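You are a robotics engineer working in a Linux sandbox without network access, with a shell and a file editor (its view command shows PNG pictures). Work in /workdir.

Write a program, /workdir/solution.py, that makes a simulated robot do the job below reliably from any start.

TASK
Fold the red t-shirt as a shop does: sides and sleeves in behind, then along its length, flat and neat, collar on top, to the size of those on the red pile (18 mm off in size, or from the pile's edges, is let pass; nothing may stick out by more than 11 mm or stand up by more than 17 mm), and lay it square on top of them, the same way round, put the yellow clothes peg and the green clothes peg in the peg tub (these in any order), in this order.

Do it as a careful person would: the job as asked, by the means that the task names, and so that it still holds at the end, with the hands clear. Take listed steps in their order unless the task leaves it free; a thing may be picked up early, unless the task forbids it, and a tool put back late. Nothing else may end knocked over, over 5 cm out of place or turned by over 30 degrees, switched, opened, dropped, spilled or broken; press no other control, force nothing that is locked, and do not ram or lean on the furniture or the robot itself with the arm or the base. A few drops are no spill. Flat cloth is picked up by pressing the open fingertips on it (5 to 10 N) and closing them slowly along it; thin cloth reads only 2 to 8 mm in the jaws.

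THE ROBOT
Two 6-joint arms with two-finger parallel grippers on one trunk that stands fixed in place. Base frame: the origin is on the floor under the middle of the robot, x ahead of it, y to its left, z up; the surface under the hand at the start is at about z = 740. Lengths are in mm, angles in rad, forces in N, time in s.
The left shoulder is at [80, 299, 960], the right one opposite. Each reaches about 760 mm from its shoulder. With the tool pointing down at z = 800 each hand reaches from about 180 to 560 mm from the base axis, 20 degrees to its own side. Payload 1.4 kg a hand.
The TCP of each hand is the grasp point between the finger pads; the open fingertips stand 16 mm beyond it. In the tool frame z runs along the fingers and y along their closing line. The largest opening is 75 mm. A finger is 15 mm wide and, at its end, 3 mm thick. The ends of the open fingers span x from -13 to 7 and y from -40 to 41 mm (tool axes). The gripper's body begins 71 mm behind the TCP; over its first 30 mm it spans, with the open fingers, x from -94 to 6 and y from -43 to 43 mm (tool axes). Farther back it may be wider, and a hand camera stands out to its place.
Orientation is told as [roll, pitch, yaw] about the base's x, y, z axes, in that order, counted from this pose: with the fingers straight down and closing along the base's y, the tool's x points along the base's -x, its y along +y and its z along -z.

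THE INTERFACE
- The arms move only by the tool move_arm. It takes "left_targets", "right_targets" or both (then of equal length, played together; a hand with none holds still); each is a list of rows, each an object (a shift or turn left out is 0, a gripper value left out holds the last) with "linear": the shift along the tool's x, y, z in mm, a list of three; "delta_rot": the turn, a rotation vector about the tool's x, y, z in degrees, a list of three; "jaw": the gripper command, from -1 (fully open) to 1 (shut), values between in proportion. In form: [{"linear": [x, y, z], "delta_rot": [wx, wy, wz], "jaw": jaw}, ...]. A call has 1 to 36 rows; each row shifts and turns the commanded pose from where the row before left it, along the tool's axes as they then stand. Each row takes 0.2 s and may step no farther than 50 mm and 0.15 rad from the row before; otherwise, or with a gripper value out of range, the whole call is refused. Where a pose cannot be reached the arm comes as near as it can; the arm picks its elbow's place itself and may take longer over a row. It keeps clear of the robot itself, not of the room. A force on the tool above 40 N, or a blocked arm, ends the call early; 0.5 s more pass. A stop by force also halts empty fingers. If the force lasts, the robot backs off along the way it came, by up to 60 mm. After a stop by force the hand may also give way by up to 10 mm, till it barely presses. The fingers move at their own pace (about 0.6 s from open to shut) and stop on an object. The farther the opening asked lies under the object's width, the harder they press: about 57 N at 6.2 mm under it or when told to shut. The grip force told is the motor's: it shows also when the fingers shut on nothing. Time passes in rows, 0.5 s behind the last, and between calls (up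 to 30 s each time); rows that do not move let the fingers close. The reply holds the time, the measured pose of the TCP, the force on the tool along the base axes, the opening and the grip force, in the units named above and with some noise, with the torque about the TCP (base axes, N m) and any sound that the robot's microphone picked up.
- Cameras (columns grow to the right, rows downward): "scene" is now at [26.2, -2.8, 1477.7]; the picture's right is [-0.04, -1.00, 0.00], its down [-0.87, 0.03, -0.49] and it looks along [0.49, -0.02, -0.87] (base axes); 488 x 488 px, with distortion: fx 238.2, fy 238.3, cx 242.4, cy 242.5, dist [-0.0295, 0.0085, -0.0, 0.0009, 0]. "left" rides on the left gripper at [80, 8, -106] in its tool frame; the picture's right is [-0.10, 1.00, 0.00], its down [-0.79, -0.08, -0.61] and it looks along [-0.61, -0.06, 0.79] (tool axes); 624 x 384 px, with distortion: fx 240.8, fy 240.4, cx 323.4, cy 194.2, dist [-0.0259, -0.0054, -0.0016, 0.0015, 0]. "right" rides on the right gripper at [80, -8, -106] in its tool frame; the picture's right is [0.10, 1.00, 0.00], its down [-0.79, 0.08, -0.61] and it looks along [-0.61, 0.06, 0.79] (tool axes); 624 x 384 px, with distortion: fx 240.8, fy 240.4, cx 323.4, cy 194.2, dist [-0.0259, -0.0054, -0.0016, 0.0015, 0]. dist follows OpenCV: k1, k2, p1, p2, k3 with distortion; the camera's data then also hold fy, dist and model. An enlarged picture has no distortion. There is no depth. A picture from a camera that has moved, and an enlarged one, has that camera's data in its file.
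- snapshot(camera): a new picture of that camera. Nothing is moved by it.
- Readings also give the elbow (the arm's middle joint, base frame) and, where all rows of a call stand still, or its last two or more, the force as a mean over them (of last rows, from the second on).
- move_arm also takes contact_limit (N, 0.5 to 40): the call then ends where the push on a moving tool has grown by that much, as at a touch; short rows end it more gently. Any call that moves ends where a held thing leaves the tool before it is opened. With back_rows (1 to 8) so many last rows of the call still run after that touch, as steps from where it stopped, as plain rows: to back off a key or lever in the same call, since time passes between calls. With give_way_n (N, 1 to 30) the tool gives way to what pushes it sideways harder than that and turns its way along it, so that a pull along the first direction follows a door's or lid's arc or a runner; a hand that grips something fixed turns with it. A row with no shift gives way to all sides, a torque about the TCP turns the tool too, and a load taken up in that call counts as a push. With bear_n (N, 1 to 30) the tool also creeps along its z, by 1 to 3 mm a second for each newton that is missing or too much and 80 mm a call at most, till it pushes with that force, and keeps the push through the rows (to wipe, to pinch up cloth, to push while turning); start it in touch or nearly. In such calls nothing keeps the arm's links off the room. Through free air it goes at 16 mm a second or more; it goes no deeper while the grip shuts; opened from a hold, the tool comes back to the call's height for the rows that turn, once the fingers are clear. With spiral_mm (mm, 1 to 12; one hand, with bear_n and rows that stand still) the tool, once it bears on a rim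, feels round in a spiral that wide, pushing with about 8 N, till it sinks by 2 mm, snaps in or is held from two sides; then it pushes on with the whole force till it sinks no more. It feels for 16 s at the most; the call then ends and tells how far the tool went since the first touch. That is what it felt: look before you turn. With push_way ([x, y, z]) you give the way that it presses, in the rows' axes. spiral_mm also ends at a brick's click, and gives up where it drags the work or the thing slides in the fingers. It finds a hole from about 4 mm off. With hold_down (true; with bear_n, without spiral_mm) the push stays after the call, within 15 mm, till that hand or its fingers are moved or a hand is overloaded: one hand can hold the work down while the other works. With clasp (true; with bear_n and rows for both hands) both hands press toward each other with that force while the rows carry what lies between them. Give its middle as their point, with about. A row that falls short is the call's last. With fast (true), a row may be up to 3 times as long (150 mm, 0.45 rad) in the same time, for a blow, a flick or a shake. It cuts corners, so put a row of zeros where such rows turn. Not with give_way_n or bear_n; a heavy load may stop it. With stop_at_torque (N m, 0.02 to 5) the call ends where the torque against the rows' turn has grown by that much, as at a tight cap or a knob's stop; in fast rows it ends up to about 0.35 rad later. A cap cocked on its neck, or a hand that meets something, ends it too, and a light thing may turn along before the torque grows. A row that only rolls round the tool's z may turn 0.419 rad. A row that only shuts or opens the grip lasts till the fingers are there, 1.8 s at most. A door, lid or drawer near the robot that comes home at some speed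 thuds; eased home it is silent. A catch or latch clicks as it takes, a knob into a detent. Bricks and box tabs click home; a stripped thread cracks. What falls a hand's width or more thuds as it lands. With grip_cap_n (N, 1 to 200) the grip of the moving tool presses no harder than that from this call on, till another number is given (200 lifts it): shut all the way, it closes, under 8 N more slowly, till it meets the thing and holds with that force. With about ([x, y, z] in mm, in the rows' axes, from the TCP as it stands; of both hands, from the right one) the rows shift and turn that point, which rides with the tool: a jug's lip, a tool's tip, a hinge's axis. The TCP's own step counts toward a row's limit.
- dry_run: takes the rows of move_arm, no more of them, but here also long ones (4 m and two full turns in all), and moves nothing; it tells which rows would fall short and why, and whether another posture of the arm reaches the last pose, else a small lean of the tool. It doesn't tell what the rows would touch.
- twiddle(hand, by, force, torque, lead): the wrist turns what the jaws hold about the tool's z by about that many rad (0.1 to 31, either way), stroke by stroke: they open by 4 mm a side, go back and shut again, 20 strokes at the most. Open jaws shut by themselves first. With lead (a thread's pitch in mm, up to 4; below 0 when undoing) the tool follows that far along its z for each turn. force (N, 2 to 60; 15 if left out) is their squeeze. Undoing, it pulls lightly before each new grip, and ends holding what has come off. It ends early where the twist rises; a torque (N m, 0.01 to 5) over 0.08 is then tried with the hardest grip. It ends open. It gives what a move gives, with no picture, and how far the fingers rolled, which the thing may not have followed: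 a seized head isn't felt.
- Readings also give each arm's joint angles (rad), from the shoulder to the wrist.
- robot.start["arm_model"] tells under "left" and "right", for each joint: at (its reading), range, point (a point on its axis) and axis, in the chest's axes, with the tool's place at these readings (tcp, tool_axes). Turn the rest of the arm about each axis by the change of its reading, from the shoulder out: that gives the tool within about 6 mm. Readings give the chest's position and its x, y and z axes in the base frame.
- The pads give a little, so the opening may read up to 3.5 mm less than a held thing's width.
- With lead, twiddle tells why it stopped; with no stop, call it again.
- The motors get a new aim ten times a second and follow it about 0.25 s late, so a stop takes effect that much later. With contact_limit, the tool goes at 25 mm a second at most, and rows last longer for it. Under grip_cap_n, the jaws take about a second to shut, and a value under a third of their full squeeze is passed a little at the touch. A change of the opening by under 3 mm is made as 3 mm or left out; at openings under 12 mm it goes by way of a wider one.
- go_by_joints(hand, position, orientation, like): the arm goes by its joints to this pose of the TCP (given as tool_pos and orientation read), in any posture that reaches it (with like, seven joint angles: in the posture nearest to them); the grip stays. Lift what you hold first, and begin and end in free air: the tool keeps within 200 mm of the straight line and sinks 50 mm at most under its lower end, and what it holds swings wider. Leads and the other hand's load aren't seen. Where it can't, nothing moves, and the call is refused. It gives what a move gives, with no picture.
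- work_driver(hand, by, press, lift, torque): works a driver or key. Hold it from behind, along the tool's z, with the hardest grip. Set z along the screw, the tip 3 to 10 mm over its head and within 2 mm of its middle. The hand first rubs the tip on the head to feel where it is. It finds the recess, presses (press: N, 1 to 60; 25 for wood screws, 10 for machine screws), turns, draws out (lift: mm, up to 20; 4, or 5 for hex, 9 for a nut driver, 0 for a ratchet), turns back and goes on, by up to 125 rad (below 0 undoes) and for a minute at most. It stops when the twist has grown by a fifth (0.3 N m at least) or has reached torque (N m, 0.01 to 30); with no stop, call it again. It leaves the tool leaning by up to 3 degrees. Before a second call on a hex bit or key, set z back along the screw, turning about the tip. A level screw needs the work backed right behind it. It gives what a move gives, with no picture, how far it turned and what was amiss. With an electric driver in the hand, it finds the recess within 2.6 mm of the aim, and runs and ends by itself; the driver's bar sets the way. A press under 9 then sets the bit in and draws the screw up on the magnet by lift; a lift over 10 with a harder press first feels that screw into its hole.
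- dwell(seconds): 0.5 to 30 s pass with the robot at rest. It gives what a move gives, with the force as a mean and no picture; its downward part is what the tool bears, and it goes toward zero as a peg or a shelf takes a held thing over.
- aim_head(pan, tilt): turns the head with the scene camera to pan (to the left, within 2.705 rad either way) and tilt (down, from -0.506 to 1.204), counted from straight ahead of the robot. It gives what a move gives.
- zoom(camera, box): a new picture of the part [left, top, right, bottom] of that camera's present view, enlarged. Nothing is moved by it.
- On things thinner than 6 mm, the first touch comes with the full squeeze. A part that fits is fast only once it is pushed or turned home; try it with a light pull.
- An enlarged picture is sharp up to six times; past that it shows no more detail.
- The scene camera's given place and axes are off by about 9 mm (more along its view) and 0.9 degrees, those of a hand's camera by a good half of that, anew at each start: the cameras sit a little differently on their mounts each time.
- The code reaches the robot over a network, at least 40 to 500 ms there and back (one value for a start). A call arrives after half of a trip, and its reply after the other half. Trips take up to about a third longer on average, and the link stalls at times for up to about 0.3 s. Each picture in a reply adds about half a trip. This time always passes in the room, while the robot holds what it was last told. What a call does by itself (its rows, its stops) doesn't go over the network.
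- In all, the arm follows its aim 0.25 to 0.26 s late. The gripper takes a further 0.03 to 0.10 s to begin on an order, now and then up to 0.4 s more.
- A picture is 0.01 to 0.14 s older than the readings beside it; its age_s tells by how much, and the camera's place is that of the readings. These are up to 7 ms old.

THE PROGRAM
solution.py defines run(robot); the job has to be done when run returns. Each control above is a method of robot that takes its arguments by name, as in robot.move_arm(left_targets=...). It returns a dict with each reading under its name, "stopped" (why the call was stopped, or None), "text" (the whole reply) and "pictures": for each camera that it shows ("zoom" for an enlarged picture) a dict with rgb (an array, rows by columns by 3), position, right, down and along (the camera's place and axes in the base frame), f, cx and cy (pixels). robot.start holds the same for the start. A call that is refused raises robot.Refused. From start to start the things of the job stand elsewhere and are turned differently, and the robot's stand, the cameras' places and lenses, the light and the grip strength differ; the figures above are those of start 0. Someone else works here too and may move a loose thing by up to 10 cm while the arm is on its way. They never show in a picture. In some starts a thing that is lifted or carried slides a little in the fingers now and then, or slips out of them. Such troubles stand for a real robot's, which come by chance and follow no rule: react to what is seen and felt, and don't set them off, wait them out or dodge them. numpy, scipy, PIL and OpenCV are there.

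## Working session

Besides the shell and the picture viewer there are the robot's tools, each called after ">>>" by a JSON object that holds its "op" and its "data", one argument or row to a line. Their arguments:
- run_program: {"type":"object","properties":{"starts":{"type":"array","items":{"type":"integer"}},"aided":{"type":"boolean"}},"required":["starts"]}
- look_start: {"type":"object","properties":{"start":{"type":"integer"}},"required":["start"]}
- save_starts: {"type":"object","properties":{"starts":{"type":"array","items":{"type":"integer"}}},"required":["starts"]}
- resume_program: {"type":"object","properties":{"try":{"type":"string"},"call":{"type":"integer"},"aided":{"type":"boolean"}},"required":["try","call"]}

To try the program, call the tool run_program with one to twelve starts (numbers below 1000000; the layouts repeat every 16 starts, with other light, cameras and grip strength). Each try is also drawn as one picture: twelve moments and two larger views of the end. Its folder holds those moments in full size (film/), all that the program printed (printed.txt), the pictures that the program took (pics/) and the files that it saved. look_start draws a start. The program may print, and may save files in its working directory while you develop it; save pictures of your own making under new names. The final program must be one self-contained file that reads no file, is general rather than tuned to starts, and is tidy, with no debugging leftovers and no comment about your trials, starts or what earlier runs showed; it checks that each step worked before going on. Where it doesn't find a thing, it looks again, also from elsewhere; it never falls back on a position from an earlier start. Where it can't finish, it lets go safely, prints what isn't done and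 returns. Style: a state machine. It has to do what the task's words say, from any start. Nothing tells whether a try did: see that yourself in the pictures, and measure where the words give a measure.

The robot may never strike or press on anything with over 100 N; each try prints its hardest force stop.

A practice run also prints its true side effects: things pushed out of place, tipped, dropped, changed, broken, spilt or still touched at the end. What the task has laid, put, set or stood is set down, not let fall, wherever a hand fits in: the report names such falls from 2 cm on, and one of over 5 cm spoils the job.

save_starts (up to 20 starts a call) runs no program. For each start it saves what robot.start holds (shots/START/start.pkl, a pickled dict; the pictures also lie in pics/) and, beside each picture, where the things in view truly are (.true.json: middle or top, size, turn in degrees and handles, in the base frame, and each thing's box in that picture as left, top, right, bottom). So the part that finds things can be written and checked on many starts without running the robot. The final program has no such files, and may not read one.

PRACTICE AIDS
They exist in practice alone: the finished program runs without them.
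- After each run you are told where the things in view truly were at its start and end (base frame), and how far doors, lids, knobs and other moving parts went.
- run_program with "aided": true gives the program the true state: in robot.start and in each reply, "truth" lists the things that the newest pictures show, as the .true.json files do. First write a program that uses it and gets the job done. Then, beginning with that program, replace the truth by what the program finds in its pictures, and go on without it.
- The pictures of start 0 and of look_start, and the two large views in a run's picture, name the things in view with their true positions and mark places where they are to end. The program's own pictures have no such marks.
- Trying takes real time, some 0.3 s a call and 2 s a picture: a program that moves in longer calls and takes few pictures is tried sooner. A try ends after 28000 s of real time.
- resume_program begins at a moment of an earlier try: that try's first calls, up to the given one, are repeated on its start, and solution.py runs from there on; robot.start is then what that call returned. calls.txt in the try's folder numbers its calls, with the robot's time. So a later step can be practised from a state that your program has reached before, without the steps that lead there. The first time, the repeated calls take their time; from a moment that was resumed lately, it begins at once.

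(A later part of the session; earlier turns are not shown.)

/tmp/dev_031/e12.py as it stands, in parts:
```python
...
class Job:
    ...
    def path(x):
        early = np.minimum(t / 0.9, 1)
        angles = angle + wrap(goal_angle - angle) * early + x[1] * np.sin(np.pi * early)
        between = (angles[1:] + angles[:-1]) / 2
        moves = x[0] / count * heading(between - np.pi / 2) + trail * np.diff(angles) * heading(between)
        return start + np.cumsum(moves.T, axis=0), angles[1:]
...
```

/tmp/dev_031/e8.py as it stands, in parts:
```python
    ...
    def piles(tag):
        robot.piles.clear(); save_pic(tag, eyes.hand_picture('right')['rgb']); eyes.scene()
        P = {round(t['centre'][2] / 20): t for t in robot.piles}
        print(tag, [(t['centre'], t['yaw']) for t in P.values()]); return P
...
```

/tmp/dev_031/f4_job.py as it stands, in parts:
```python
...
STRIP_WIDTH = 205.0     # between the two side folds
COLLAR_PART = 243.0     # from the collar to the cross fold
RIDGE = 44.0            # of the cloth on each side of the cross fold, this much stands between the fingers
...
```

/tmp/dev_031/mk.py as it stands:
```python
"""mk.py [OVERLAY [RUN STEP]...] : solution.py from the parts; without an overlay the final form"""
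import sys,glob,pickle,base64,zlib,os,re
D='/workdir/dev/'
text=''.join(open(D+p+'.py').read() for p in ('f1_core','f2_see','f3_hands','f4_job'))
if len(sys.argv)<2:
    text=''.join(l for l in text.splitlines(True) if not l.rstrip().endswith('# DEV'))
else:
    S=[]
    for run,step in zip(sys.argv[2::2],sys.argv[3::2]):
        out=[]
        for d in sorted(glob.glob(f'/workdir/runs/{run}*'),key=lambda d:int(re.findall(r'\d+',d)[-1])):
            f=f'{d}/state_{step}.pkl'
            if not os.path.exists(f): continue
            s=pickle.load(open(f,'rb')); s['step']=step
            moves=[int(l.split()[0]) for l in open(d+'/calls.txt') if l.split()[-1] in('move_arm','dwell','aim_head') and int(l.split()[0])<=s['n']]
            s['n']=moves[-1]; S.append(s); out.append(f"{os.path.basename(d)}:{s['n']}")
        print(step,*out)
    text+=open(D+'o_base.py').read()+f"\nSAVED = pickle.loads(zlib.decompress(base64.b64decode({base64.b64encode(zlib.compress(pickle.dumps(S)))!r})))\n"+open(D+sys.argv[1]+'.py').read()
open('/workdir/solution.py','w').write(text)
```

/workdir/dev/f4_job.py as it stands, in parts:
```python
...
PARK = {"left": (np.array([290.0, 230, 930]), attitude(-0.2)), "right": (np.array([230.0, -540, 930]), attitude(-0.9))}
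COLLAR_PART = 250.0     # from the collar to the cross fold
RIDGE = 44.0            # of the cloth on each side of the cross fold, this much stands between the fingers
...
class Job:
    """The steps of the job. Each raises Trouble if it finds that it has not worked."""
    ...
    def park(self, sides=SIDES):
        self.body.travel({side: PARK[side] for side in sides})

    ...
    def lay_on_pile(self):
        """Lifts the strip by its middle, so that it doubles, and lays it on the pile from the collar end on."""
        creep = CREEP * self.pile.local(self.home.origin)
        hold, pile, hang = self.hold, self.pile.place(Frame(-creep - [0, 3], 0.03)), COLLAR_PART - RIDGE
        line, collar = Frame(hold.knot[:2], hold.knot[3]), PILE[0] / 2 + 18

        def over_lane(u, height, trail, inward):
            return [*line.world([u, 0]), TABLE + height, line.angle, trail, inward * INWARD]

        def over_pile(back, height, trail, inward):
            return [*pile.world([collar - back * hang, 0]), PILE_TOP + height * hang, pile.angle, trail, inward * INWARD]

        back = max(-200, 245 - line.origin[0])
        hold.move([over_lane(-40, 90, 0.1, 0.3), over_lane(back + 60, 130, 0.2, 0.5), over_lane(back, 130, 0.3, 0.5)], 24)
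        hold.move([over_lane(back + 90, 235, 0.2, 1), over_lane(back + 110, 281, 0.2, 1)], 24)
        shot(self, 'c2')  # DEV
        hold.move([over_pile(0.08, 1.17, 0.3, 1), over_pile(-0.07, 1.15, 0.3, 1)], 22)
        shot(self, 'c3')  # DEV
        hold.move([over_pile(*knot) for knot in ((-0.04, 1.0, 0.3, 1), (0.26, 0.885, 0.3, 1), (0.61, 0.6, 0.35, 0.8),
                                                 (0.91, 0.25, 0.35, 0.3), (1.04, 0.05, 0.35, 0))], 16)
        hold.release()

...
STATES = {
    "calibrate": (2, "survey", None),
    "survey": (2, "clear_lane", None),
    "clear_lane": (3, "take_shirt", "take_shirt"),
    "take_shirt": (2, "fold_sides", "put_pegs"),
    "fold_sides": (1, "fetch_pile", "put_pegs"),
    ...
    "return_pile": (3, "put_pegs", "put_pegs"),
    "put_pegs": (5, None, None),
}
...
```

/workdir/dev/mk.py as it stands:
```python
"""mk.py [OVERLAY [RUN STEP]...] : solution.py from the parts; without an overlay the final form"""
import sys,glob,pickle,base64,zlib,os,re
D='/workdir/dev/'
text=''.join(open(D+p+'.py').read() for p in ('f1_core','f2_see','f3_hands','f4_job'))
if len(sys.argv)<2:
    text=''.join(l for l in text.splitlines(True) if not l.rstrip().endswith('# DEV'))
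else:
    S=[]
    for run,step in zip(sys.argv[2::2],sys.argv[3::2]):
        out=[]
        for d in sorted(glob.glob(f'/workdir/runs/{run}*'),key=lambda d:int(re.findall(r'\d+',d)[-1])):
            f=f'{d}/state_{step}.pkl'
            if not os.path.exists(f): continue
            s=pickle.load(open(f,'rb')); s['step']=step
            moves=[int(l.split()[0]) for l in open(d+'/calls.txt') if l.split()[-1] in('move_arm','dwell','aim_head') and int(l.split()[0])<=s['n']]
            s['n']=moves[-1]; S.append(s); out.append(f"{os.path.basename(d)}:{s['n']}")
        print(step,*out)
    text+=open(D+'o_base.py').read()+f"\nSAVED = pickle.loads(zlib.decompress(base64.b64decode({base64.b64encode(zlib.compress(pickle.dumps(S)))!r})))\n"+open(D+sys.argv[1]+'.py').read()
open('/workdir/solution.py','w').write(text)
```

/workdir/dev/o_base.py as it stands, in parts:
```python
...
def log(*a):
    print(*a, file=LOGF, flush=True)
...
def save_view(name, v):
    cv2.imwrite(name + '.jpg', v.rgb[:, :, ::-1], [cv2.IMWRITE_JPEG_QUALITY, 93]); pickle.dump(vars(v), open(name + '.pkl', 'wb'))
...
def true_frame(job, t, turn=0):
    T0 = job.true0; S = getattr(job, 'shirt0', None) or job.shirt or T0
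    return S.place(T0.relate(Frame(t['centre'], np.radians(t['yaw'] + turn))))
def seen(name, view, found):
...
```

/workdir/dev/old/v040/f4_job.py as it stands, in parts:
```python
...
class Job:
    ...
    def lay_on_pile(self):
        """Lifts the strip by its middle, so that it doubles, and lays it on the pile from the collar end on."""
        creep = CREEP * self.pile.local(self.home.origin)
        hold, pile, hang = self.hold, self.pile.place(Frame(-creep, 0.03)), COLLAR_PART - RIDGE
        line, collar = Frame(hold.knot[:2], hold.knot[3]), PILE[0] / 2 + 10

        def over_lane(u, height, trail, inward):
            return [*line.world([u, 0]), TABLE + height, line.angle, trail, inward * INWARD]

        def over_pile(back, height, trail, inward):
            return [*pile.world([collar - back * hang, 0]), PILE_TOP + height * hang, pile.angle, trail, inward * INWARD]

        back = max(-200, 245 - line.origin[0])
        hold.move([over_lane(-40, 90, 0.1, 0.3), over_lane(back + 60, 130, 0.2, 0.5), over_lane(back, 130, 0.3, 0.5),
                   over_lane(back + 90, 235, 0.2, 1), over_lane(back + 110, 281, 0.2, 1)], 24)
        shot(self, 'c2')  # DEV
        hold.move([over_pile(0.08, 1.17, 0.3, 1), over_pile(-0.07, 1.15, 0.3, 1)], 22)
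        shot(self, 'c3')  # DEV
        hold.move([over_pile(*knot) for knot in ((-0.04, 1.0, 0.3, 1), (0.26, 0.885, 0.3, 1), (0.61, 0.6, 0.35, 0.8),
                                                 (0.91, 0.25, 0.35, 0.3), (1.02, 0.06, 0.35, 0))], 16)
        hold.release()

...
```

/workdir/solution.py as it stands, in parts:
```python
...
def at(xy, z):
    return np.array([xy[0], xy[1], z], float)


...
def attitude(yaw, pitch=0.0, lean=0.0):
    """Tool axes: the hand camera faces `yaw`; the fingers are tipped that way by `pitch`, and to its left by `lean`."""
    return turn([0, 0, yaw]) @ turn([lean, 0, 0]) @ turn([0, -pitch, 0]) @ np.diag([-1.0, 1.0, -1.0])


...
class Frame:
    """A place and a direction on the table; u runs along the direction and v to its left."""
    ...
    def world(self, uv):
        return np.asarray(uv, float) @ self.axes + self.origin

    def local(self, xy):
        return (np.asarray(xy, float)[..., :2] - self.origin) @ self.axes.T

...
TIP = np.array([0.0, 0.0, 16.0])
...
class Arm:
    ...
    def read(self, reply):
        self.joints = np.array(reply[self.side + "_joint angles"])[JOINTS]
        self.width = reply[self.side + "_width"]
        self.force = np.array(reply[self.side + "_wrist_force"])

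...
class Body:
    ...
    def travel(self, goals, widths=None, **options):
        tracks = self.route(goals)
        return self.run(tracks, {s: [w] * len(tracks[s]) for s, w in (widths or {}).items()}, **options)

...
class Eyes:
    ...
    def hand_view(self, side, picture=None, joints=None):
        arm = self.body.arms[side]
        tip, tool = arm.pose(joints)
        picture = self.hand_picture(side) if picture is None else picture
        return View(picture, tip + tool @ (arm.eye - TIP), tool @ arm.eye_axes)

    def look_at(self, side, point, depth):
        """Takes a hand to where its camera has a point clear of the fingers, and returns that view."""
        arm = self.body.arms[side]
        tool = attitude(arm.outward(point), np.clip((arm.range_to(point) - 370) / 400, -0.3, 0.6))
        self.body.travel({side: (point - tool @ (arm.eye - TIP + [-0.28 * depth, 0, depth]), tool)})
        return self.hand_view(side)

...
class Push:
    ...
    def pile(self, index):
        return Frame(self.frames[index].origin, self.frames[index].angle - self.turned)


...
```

View /tmp/a.png

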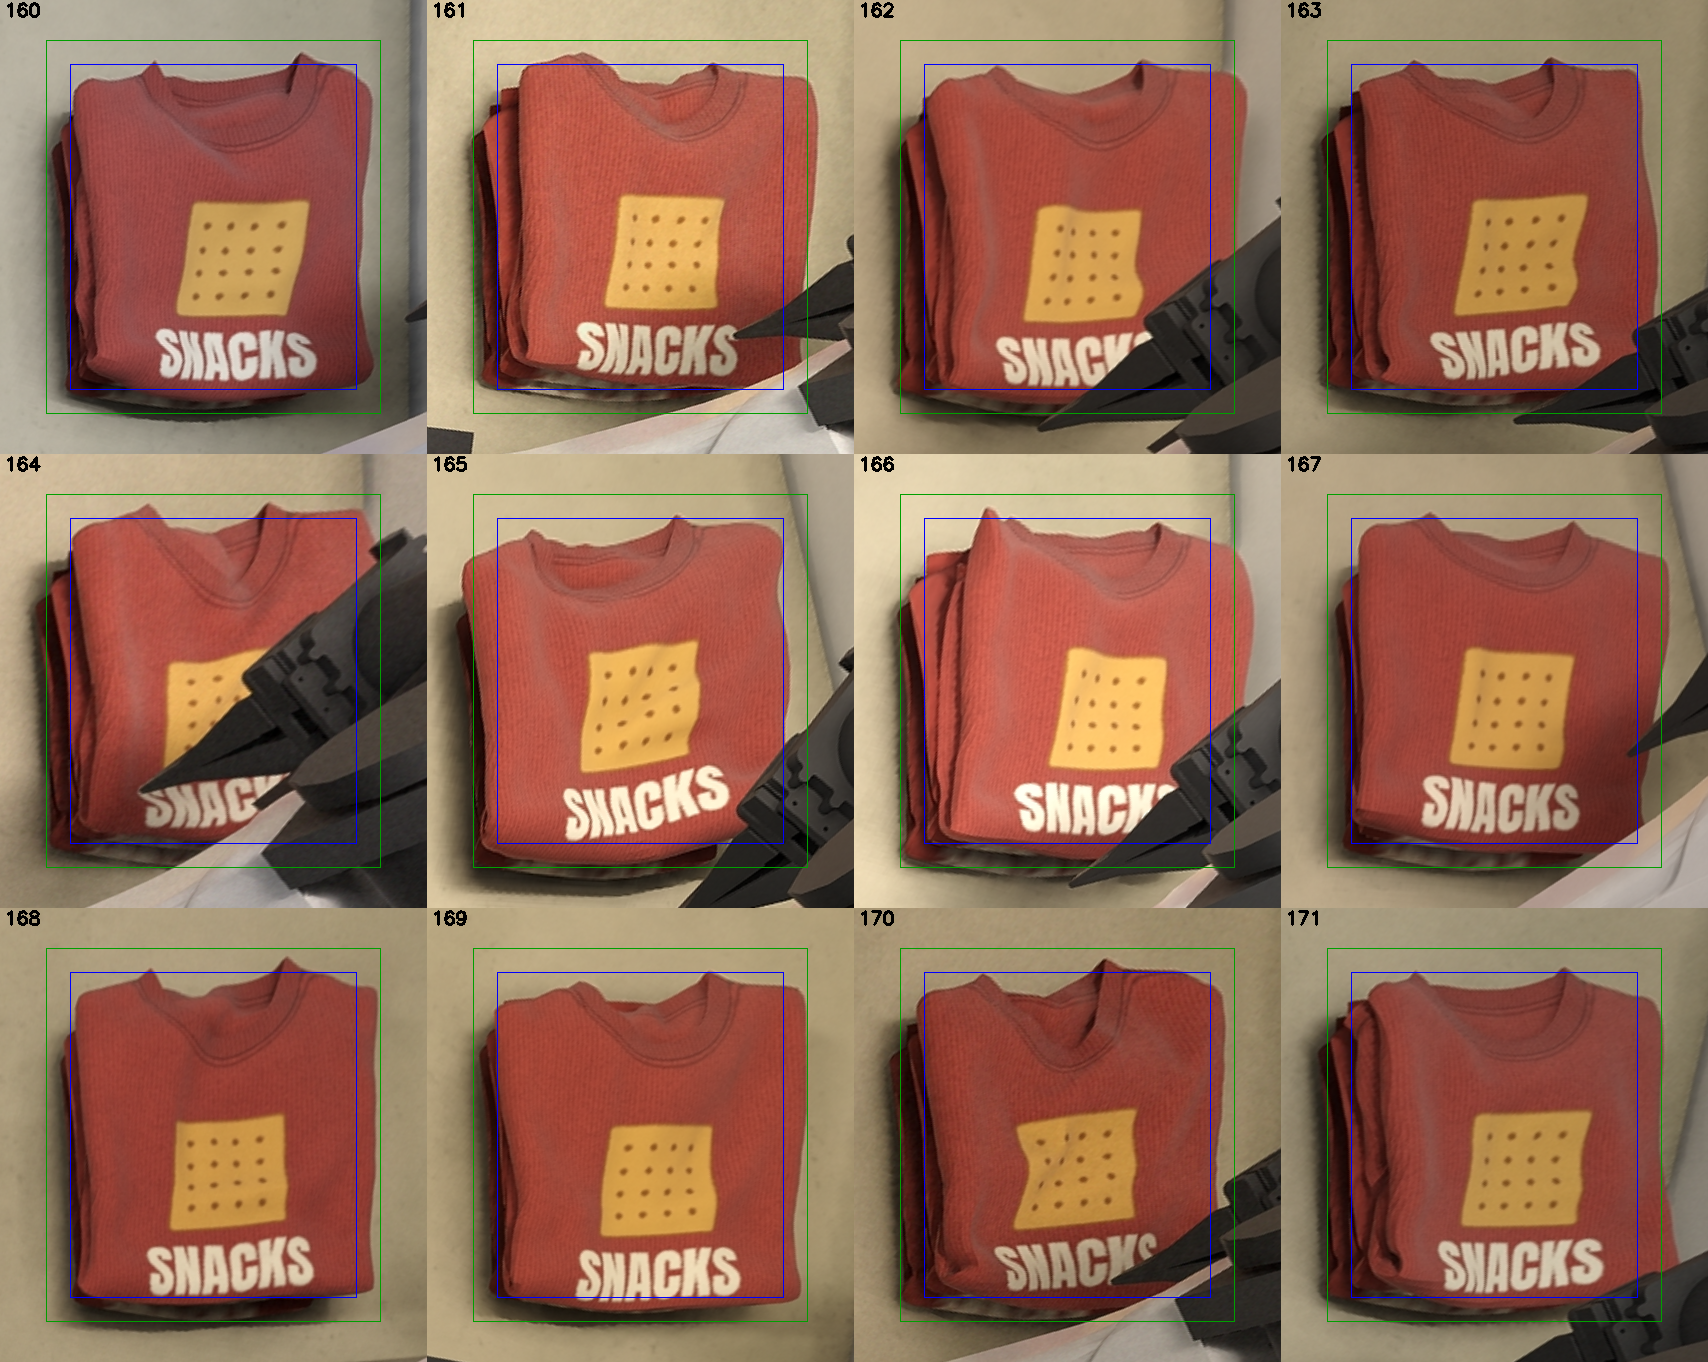

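```bash
cd /workdir; python3 - <<'E'
import numpy as np,sys
sys.path.insert(0,'dev'); from truth import T
E={160:([[417,-460],[453,-530]],[474,-514]),161:([[434,-546],[453,-625]],[456,-578]),162:([[513,-648],[529,-723]],[540,-678]),163:([[468,-605],[494,-659]],[509,-608]),164:([[463,-696],[434,-791]],[482,-716]),165:([[566,-615],[526,-742]],[563,-698]),166:([[519,-648],[515,-725]],[543,-687]),167:([[420,-600],[410,-658]],[449,-616]),168:([[450,-397],[451,-502]],[473,-423]),169:([[439,-429],[465,-495]],[464,-449]),170:([[440,-575],[421,-654]],[455,-601]),171:([[560,-566],[564,-691]],[579,-633])}
for S,(h,n) in E.items():
    t=T[S][3] or T[S][4]; a=np.radians(t[2]+90); R=np.array([[np.cos(a),np.sin(a)],[-np.sin(a),np.cos(a)]])
    f=lambda p:(R@(np.array(p[:2])-t[:2])).round().astype(int).tolist()
    print(S,'hem',f(h[0]),f(h[1]),'neck',f(n),'mid',f(T[S][5]),'lower slab',f(T[S][4]),T[S][4][2]-t[2])
E
for s in 160 167 163; do echo == $s; tail -115 runs/042_start$s/calls.txt | grep -v dry_run | tr '\n' ';' ; echo; done; grep -h -B3 -A2 "left the tool\|not in the fingers" runs/040_start*/log.txt runs/03[89]_start*/log.txt | cut -c1-220 | head -60
```

```text
160 hem [56, 43] [92, -27] neck [113, -11] mid [-12, 1] lower slab [-2, -4] -1
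161 hem [92, 25] [101, -56] neck [110, -9] mid [-3, -8] lower slab [3, 1] -2
162 hem [76, 27] [91, -49] neck [103, -4] mid [-11, -8] lower slab [-3, -7] -5
163 hem [71, 12] [90, -45] neck [112, 4] mid [-10, -6] lower slab [3, 2] -3
164 hem [94, 26] [68, -70] neck [114, 7] mid [-4, -6] lower slab [-2, -6] -1
165 hem [90, 104] [80, -29] neck [106, 22] mid [-16, 14] lower slab [0, 0] 0
166 hem [88, 20] [87, -57] neck [114, -18] mid [-11, -13] lower slab [-3, -6] -2
167 hem [77, 0] [80, -58] neck [109, -9] mid [-12, -6] lower slab [-1, -9] -3
168 hem [86, 24] [96, -81] neck [111, 0] mid [-11, -6] lower slab [-2, -8] -1
169 hem [77, 23] [91, -47] neck [98, -1] mid [-13, -2] lower slab [1, 1] -2
170 hem [95, 43] [69, -34] neck [108, 16] mid [-7, 2] lower slab [1, 3] -1
171 hem [109, 66] [84, -56] neck [112, -3] mid [-12, -7] lower slab [2, 1] -3
== 160
197 252.2 s move_arm;198 252.3 s zoom;200 253.9 s move_arm;201 254.0 s zoom;203 256.2 s move_arm;204 256.3 s snapshot;205 256.6 s zoom;206 256.9 s zoom;209 260.2 s move_arm;210 260.4 s snapshot;213 263.3 s move_arm;214 265.5 s move_arm;216 267.6 s move_arm;218 269.9 s move_arm;219 270.1 s snapshot;221 272.6 s move_arm;222 273.7 s move_arm;224 275.7 s move_arm;225 275.8 s snapshot;226 276.1 s snapshot;227 276.4 s snapshot;228 276.7 s snapshot;231 280.9 s move_arm;232 281.0 s snapshot;235 284.0 s move_arm;236 286.0 s move_arm;238 288.1 s move_arm;239 289.4 s dwell;240 290.6 s move_arm;242 292.4 s move_arm;244 294.6 s move_arm;246 296.0 s move_arm;248 297.4 s move_arm;249 297.6 s zoom;251 299.7 s move_arm;252 299.9 s snapshot;253 300.1 s zoom;254 300.4 s zoom;257 303.8 s move_arm;258 303.9 s snapshot;261 306.8 s move_arm;262 308.9 s move_arm;264 310.7 s move_arm;265 312.0 s dwell;266 313.2 s move_arm;268 315.0 s move_arm;270 317.4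 s move_arm;272 318.8 s move_arm;274 320.2 s move_arm;275 320.4 s zoom;277 322.5 s move_arm;278 322.7 s snapshot;279 322.9 s zoom;280 323.2 s zoom;283 327.4 s move_arm;284 327.5 s snapshot;287 330.4 s move_arm;288 332.5 s move_arm;290 334.5 s move_arm;292 337.3 s move_arm;293 337.4 s snapshot;295 340.0 s move_arm;296 341.0 s move_arm;298 343.0 s move_arm;299 343.2 s snapshot;300 343.4 s snapshot;301 343.7 s snapshot;302 344.0 s snapshot;303 345.4 s dwell;304 346.7 s move_arm;306 348.5 s move_arm;308 352.9 s move_arm;310 354.3 s move_arm;
== 167
183 253.1 s move_arm;184 253.3 s zoom;186 257.4 s move_arm;188 260.0 s move_arm;190 263.5 s move_arm;192 266.0 s move_arm;194 269.3 s move_arm;195 269.5 s zoom;197 273.1 s move_arm;199 275.6 s move_arm;201 279.1 s move_arm;203 281.6 s move_arm;205 284.7 s move_arm;206 284.9 s zoom;208 288.2 s move_arm;210 290.8 s move_arm;212 293.7 s move_arm;214 296.3 s move_arm;216 299.2 s move_arm;217 299.4 s zoom;219 301.1 s move_arm;220 301.3 s zoom;221 301.7 s zoom;222 302.0 s zoom;225 305.0 s move_arm;226 305.2 s snapshot;229 308.4 s move_arm;230 310.7 s move_arm;232 312.7 s move_arm;233 314.0 s dwell;234 315.3 s move_arm;236 317.2 s move_arm;238 319.5 s move_arm;240 321.0 s move_arm;242 322.5 s move_arm;243 322.7 s zoom;244 323.1 s zoom;245 323.5 s zoom;248 326.9 s move_arm;249 327.0 s snapshot;252 330.1 s move_arm;253 332.6 s move_arm;255 334.8 s move_arm;257 337.9 s move_arm;258 338.1 s snapshot;260 340.9 s move_arm;261 342.0 s move_arm;263 344.1 s move_arm;264 344.3 s snapshot;265 344.6 s snapshot;266 345.0 s snapshot;267 345.4 s snapshot;270 350.1 s move_arm;271 350.3 s snapshot;274 353.6 s move_arm;275 355.8 s move_arm;277 358.1 s move_arm;279 362.2 s move_arm;280 362.4 s snapshot;282 365.1 s move_arm;283 366.2 s move_arm;285 368.3 s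 move_arm;286 368.5 s snapshot;287 368.9 s snapshot;288 369.3 s snapshot;289 369.7 s snapshot;290 371.2 s dwell;291 372.3 s move_arm;293 374.2 s move_arm;295 378.2 s move_arm;297 379.8 s move_arm;
== 163
185 267.5 s move_arm;186 267.8 s zoom;188 272.2 s move_arm;190 274.9 s move_arm;192 278.7 s move_arm;194 281.4 s move_arm;196 285.1 s move_arm;197 285.4 s zoom;199 289.4 s move_arm;201 292.2 s move_arm;203 295.9 s move_arm;205 298.6 s move_arm;207 302.3 s move_arm;208 302.6 s zoom;210 306.5 s move_arm;212 309.2 s move_arm;214 312.9 s move_arm;216 315.9 s move_arm;218 319.6 s move_arm;219 319.9 s zoom;221 321.9 s move_arm;222 322.2 s zoom;223 322.8 s zoom;224 323.4 s zoom;227 326.6 s move_arm;228 326.9 s snapshot;231 330.5 s move_arm;232 333.1 s move_arm;234 335.4 s move_arm;235 336.8 s dwell;236 338.3 s move_arm;238 340.4 s move_arm;240 342.6 s move_arm;242 344.3 s move_arm;244 346.1 s move_arm;245 346.4 s zoom;246 347.0 s zoom;247 347.5 s zoom;250 351.1 s move_arm;251 351.4 s snapshot;254 355.0 s move_arm;255 357.3 s move_arm;257 359.6 s move_arm;259 364.2 s move_arm;260 364.5 s snapshot;262 367.5 s move_arm;263 368.7 s move_arm;265 371.0 s move_arm;266 371.4 s snapshot;267 371.9 s snapshot;268 372.4 s snapshot;269 372.9 s snapshot;272 377.1 s move_arm;273 377.4 s snapshot;276 380.9 s move_arm;277 383.1 s move_arm;279 385.4 s move_arm;281 388.5 s move_arm;282 388.8 s snapshot;284 391.8 s move_arm;285 392.9 s move_arm;287 395.3 s move_arm;288 395.6 s snapshot;289 396.1 s snapshot;290 396.7 s snapshot;291 397.2 s snapshot;292 398.8 s dwell;293 400.0 s move_arm;295 402.1 s move_arm;297 406.2 s move_arm;299 408.0 s move_arm;
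left at [307.2  57.  743.5] err [-3.7  2.4  3.4] w 47.4 tool z [  -1.3    0.3 -100. ]
  #235 t=271.6 move_arm 1 {'grip_cap_n': 28.0} l:w0.0 F[-1.4, 0.9, 1.1]  
  #237 t=273.4 move_arm 6  l:w0.0 F[-1.4, -0.6, 1.2]  
TROUBLE put_pegs the green peg is not in the fingers
 (most recent call last):
  File "solution.py", line 1813, in run
--
  File "solution.py", line 1614, in move_peg
    grip = self.take_peg(colour, goal, level)
  File "solution.py", line 1608, in take_peg
    raise Trouble(f"the {colour} peg is not in the fingers")
<run_path>.Trouble: the green peg is not in the fingers

  #238 t=273.4 snapshot  {'camera': 'scene'}   
--
peg pose [372.8  67.8 740. ] [ 1.1 -0. ] [  -0.   -0. -100.]
  #248 t=293.0 move_arm 8  l:w47.9 F[0.9, -0.1, 3.1]  
  #249 t=295.2 move_arm 1 {'grip_cap_n': 28.0} l:w19.1 F[1.4, -1.1, 0.5]  
  #251 t=297.2 move_arm 6  l:w2.3 F[-1.4, 0.6, 0.1] stopped in row 6 (left hand): the held thing left the tool; the commanded pose is now the measured one stopped in row 6 (left hand): the held thing left the tool; the c
      moved green clothes peg [357.0, 78.0, 748.0] [363.0, 76.0, 748.0] -169.0 0
TROUBLE put_pegs stopped in row 6 (left hand): the held thing left the tool; the commanded pose is now the measured one
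~~~~~^^^^^^^^^^^^^^^^^^^^^^^^^^^^^^^^^^^^^^^^^^^^^^^^^^^^^^^^^^^^^^^^^^^^^^^^^^^^^
  File "solution.py", line 391, in follow
--
    reply = self.send(commands, {s: list(w) + [w[-1]] * 2 for s, w in (widths or {}).items()}, **options)
  File "solution.py", line 372, in send
    raise Trouble(reply["stopped"] or "a hand could not go all the way")
<run_path>.Trouble: stopped in row 6 (left hand): the held thing left the tool; the commanded pose is now the measured one

  #252 t=297.2 snapshot  {'camera': 'scene'}   
--
peg pose [402.8  49.  740. ] [-2.2 -0. ] [  -0.    0. -100.]
  #261 t=352.0 move_arm 8  l:w47.5 F[-1.5, 0.4, 1.9]  
  #262 t=354.1 move_arm 1 {'grip_cap_n': 28.0} l:w19.0 F[-2.9, 1.2, 0.7]  
  #264 t=356.0 move_arm 6  l:w4.2 F[-0.5, -0.2, -0.5] stopped in row 6 (left hand): the held thing left the tool; the commanded pose is now the measured one stopped in row 6 (left hand): the held thing left the tool; the
      moved green clothes peg [381.0, 49.0, 748.0] [407.0, 34.0, 748.0] -169.0 0
TROUBLE put_pegs stopped in row 6 (left hand): the held thing left the tool; the commanded pose is now the measured one
~~~~~^^^^^^^^^^^^^^^^^^^^^^^^^^^^^^^^^^^^^^^^^^^^^^^^^^^^^^^^^^^^^^^^^^^^^^^^^^^^^
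  File "solution.py", line 391, in follow
--
    reply = self.send(commands, {s: list(w) + [w[-1]] * 2 for s, w in (widths or {}).items()}, **options)
  File "solution.py", line 372, in send
    raise Trouble(reply["stopped"] or "a hand could not go all the way")
<run_path>.Trouble: stopped in row 6 (left hand): the held thing left the tool; the commanded pose is now the measured one

  #265 t=356.0 snapshot  {'camera': 'scene'}   
--
      moved yellow clothes peg [241.0, 176.0, 748.0] [222.0, 89.0, 748.0] 49.0 0
  #244 t=298.1 move_arm 1 {'grip_cap_n': 28.0} l:w0.0 F[-1.0, -0.5, 0.3]  
  #246 t=300.1 move_arm 6  l:w0.0 F[0.3, 0.3, 0.5]  
TROUBLE put_pegs the yellow peg is not in the fingers
t recent call last):
  File "solution.py", line 1793, in run
--
  File "solution.py", line 1589, in move_peg
    grip = self.take_peg(colour, goal, level)
  File "solution.py", line 1583, in take_peg
    raise Trouble(f"the {colour} peg is not in the fingers")
<run_path>.Trouble: the yellow peg is not in the fingers
```

```bash
cd /workdir; cat shots/0/pics/*scene.true.json 2>/dev/null | head -c 2500; ls shots | head -3; ls shots/0 shots/0/pics; for d in runs/041_start*; do grep -h "REL laid\|^TOP" $d/log.txt | tr '\n' ' ' | cut -c1-260; echo; done; for d in runs/040_start*; do grep -h "REL" $d/log.txt | cut -c1-140; done
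```

```text
{"time_s": 0.0, "things": [{"name": "red t-shirt", "centre": [457.0, -104.0, 742.0], "corners": [[584.0, -378.0, 742.0], [584.0, 170.0, 742.0], [197.0, 78.0, 742.0], [197.0, -286.0, 743.0]], "top_z": 748.0, "own_corners": [[197.0, 78.0, 742.0], [197.0, -286.0, 743.0], [584.0, -378.0, 742.0], [584.0, 170.0, 742.0]], "lies_open": 1.0, "neck": [681.0, -104.0, 742.0], "box": [191, 208, 332, 313]}, {"name": "yellow clothes peg", "centre": [304.0, 363.0, 748.0], "size": [80.0, 23.0, 16.0], "yaw": 162.0, "tilt": 0, "foot_top_z": [740.0, 756.0], "box": [121, 270, 139, 295]}, {"name": "tub", "top": [435.0, 290.0, 744.0], "size": [123.0, 88.0], "yaw": -90.0}, {"name": "green clothes peg", "centre": [339.0, 225.0, 748.0], "size": [80.0, 23.0, 16.0], "yaw": -67.0, "tilt": 0, "foot_top_z": [740.0, 756.0], "box": [158, 265, 183, 280]}, {"name": "peg tub", "centre": [435.0, 290.0, 760.0], "size": [135.0, 100.0, 40.0], "yaw": -90.0, "tilt": 0, "foot_top_z": [740.0, 780.0], "box": [132, 230, 176, 260]}]}0
1
10
shots/0:
pics
start.pkl

shots/0/pics:
000_left.json
000_left.png
000_left.true.json
000_right.json
000_right.png
000_right.true.json
000_scene.json
000_scene.png
000_scene.true.json
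TOP laid 818.0 REL laid centre [-14, 3, 795] corners [[94, -96, 798], [103, 108, 783], [-116, 106, 810], [-122, -93, 801]] own [[83, 35, 786], [85, -41, 788], [40, 29, 801], [36, -37, 810]] 

TOP laid 818.0 REL laid centre [-12, -1, 794] corners [[101, -112, 790], [106, 99, 798], [-99, 113, 806], [-123, -100, 796]] own [[107, 48, 787], [85, -47, 792], [37, 26, 795], [23, -41, 796]] 

TOP laid 819.0 REL laid centre [-19, 7, 795] corners [[96, -98, 801], [93, 113, 799], [-122, 111, 804], [-123, -92, 805]] own [[86, 48, 793], [80, -47, 787], [32, 26, 789], [39, -23, 805]] 

TOP laid 819.0 REL laid centre [-11, 3, 795] corners [[115, -100, 787], [105, 115, 785], [-116, 99, 804], [-120, -104, 795]] own [[59, 14, 786], [75, -24, 788], [26, 24, 808], [53, -15, 809]] 

TOP laid 823.0 REL laid centre [-10, 0, 797] corners [[105, -93, 796], [106, 108, 789], [-118, 95, 805], [-113, -99, 807]] own [[68, 29, 792], [75, -46, 789], [49, 29, 795], [53, -25, 812]] 

TOP laid 813.0 REL laid centre [-18, 4, 794] corners [[104, -100, 794], [89, 110, 793], [-125, 98, 803], [-124, -106, 793]] own [[98, 49, 789], [96, -55, 790], [28, 45, 793], [34, -15, 804]] 

TOP laid 815.0 REL laid centre [-16, 6, 794] corners [[95, -109, 788], [110, 104, 792], [-118, 113, 803], [-125, -95, 802]] own [[66, 46, 785], [83, -32, 788], [18, 30, 787], [29, -25, 794]] 

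TOP laid 817.0 REL laid centre [-10, 4, 794] corners [[111, 106, 793], [-107, 112, 797], [-129, -94, 793], [94, -118, 784]] own [[97, 39, 788], [73, -29, 793], [58, 23, 791], [37, -36, 810]] 

TOP laid 815.0 REL laid centre [-4, 0, 794] corners [[115, -102, 791], [113, 107, 792], [-110, 105, 801], [-118, -105, 795]] own [[93, 36, 785], [99, -48, 787], [38, 40, 792], [47, -28, 804]] 

TOP laid 817.0 REL laid centre [-11, -3, 794] corners [[111, -105, 787], [118, 86, 793], [-110, 100, 801], [-120, -96, 801]] own [[70, 30, 786], [85, -23, 789], [34, 41, 803], [29, -42, 797]] 

TOP laid 817.0 REL laid centre [-10, 7, 794] corners [[114, -90, 793], [116, 104, 783], [-112, 108, 803], [-121, -87, 800]] own [[80, 15, 790], [87, -29, 793], [43, 46, 795], [45, -41, 805]] 

TOP laid 816.0 REL laid centre [-21, 5, 794] corners [[102, -88, 800], [89, 115, 788], [-125, 103, 801], [-127, -100, 800]] own [[92, 41, 790], [85, -46, 790], [25, 55, 791], [5, -29, 801]] 

REL laid centre [-19, 3, 798] corners [[112, -84, 791], [108, 90, 787], [-114, 104, 813], [-114, -93, 807]] own [[78, 38, 783], [59, -8, 787
REL end centre [-20, -2, 798] corners [[111, -91, 790], [107, 85, 787], [-115, 99, 813], [-115, -99, 806]] own [[77, 32, 783], [57, -14, 787
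REL laid centre [-18, 2, 795] corners [[99, -104, 795], [109, 99, 795], [-113, 107, 804], [-131, -94, 806]] own [[87, 32, 791], [67, -29, 79
REL end centre [-18, -3, 795] corners [[98, -108, 794], [107, 96, 795], [-114, 102, 804], [-132, -100, 805]] own [[87, 28, 791], [66, -34, 7
REL laid centre [-15, 9, 795] corners [[113, -76, 790], [113, 109, 783], [-116, 111, 809], [-119, -88, 810]] own [[67, 29, 784], [68, -35, 7
REL end centre [-15, 5, 795] corners [[114, -80, 789], [112, 105, 784], [-117, 106, 809], [-119, -93, 809]] own [[66, 26, 784], [68, -39, 79
REL laid centre [-18, 1, 797] corners [[108, -88, 789], [106, 107, 784], [-124, 101, 802], [-119, -101, 805]] own [[66, 19, 784], [59, -19, 
REL end centre [-18, -4, 797] corners [[107, -93, 789], [105, 102, 784], [-123, 97, 802], [-121, -105, 804]] own [[66, 14, 784], [58, -24, 7
REL laid centre [-18, 7, 795] corners [[99, -92, 786], [104, 118, 778], [-114, 118, 794], [-131, -92, 804]] own [[69, 23, 787], [65, -26, 78
REL end centre [-17, 5, 795] corners [[102, 116, 777], [-112, 118, 794], [-131, -93, 804], [98, -95, 786]] own [[70, 20, 787], [65, -28, 789
REL laid centre [-16, 10, 795] corners [[107, -82, 794], [100, 123, 801], [-115, 121, 799], [-115, -107, 801]] own [[85, 65, 790], [69, -62,
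REL end centre [-16, 8, 795] corners [[99, 120, 800], [-114, 120, 800], [-116, -108, 799], [106, -84, 793]] own [[86, 61, 790], [69, -64, 80
REL laid centre [-20, 6, 794] corners [[91, -109, 788], [103, 116, 789], [-123, 112, 788], [-130, -100, 802]] own [[58, 37, 784], [68, -29, 
REL end centre [-20, 4, 794] corners [[102, 114, 790], [-123, 110, 790], [-131, -102, 801], [91, -110, 787]] own [[58, 35, 783], [68, -30, 7
REL laid centre [-10, 4, 795] corners [[99, -111, 795], [106, 112, 779], [-110, 112, 800], [-116, -100, 787]] own [[100, 38, 790], [75, -21,
REL end centre [-10, 3, 795] corners [[105, 111, 781], [-109, 111, 800], [-115, -101, 786], [99, -112, 794]] own [[100, 37, 789], [75, -23, 
REL laid centre [-12, 5, 794] corners [[106, -96, 799], [111, 105, 791], [-108, 115, 800], [-120, -96, 797]] own [[94, 31, 804], [80, -37, 7
REL end centre [-11, 3, 794] corners [[110, 104, 790], [-108, 112, 800], [-120, -98, 797], [106, -96, 799]] own [[96, 30, 803], [80, -38, 79
REL laid centre [-16, 1, 795] corners [[108, -99, 799], [97, 110, 789], [-122, 101, 801], [-122, -103, 803]] own [[96, 50, 791], [82, -16, 7
REL end centre [-16, -4, 795] corners [[108, -103, 799], [97, 106, 790], [-122, 95, 802], [-121, -108, 802]] own [[96, 45, 791], [82, -21, 7
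REL laid centre [-8, 8, 795] corners [[116, -79, 790], [114, 118, 782], [-107, 118, 803], [-110, -87, 822]] own [[102, 49, 787], [63, -45, 7
REL end centre [-7, 6, 795] corners [[118, -80, 790], [112, 120, 779], [-106, 115, 802], [-110, -90, 821]] own [[102, 48, 786], [63, -47, 78
REL laid centre [-15, 0, 795] corners [[106, -87, 803], [98, 100, 793], [-108, 107, 817], [-120, -92, 805]] own [[96, 44, 787], [95, -76, 79
REL end centre [-15, -3, 795] corners [[105, -91, 802], [97, 98, 793], [-108, 103, 817], [-121, -95, 804]] own [[97, 41, 787], [95, -79, 791
```

```bash
cd /workdir/dev; cp ../solution.py old/solution_042.py; mkdir -p old/v042; cp f?_*.py old/v042/
python3 - <<'E'
def sub(f,a,b):
    s=open(f).read(); assert s.count(a)==1,(f,a,s.count(a)); open(f,'w').write(s.replace(a,b))
sub('f4_job.py','COLLAR_PART = 250.0 ','COLLAR_PART = 243.0 ')
sub('f4_job.py','Frame(-creep - [0, 3], 0.03)','Frame(-creep, 0.03)')
sub('f4_job.py','"put_pegs": (5, None, None)','"put_pegs": (7, None, None)')
E
cat > o_edge.py <<'E'

def setup(job): log('VARIANT', job.lay)
STATES['return_pile'] = (3, None, None)
def top(job, name):
    t = job.body.robot.seen.get('red t-shirt'); log('TOP', name, t and t['top_z'])
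    P = job.body.robot.piles.get(True)
    if t and P:
        F = Frame(P['centre'], np.radians(P['yaw'] + 90)); f = lambda p: np.r_[F.local(np.array(p)), p[2]].round().astype(int).tolist()
        log('REL', name, 'centre', f(t['centre']), 'corners', [f(p) for p in t['corners']], 'own', [f(p) for p in t['own_corners']], 'neck', f(t['neck']))
        G = true_frame(job, P, 90); log('PILE', name, [*G.origin.round(1).tolist(), round(G.angle, 4)], 'seen', job.pile.origin, job.pile.angle)
def above(job, side, corner, yaw, name):
    arm = job.body.arms[side]
    for pitch in (0.3, 0.5, 0.1):
        tool = attitude(job.pile.angle + yaw, pitch)
        try:
            job.body.travel({side: (at(job.pile.world(corner), 1080) - tool @ (arm.eye - TIP), tool)})
        except Barred as e:
            log('above barred', e); continue
        save_view(name, job.eyes.hand_view(side)); break
    job.park([side])
def side(job, name):
    try:
        yaw = job.pile.angle - np.pi / 2
        job.body.travel({'left': (at(job.pile.world([0, 190]), 850), attitude(yaw + 0.15, 1.15))})
        save_view(name, job.eyes.hand_view('left'))
    except Barred as e: log('side barred', e)
_check = Job.check_shirt
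def check_shirt(job):
    try: _check(job)
    finally:
        above(job, 'right', (-90, -112), 0.5, 'aboveR'); above(job, 'left', (-90, 112), -0.7, 'aboveL')
        top(job, 'laid'); side(job, 'side1'); job.park(['left'])
Job.check_shirt = check_shirt
def after(job, state):
    if state == 'return_pile':
        v = job.eyes.look_at('right', at(job.pile.origin, 790), 260); save_view('close', v); top(job, 'end')
E
python3 mk.py o_edge; python3 t_fake.py 0 5 12 2>&1 | tail; grep -n "barred" /tmp/f/log.txt | head
```

```text
0
t 174.099999999999 undone ['green', 'yellow']
5
t 232.79999999999623 undone ['green', 'yellow']
12
t 232.9999999999962 undone ['green', 'yellow']
```

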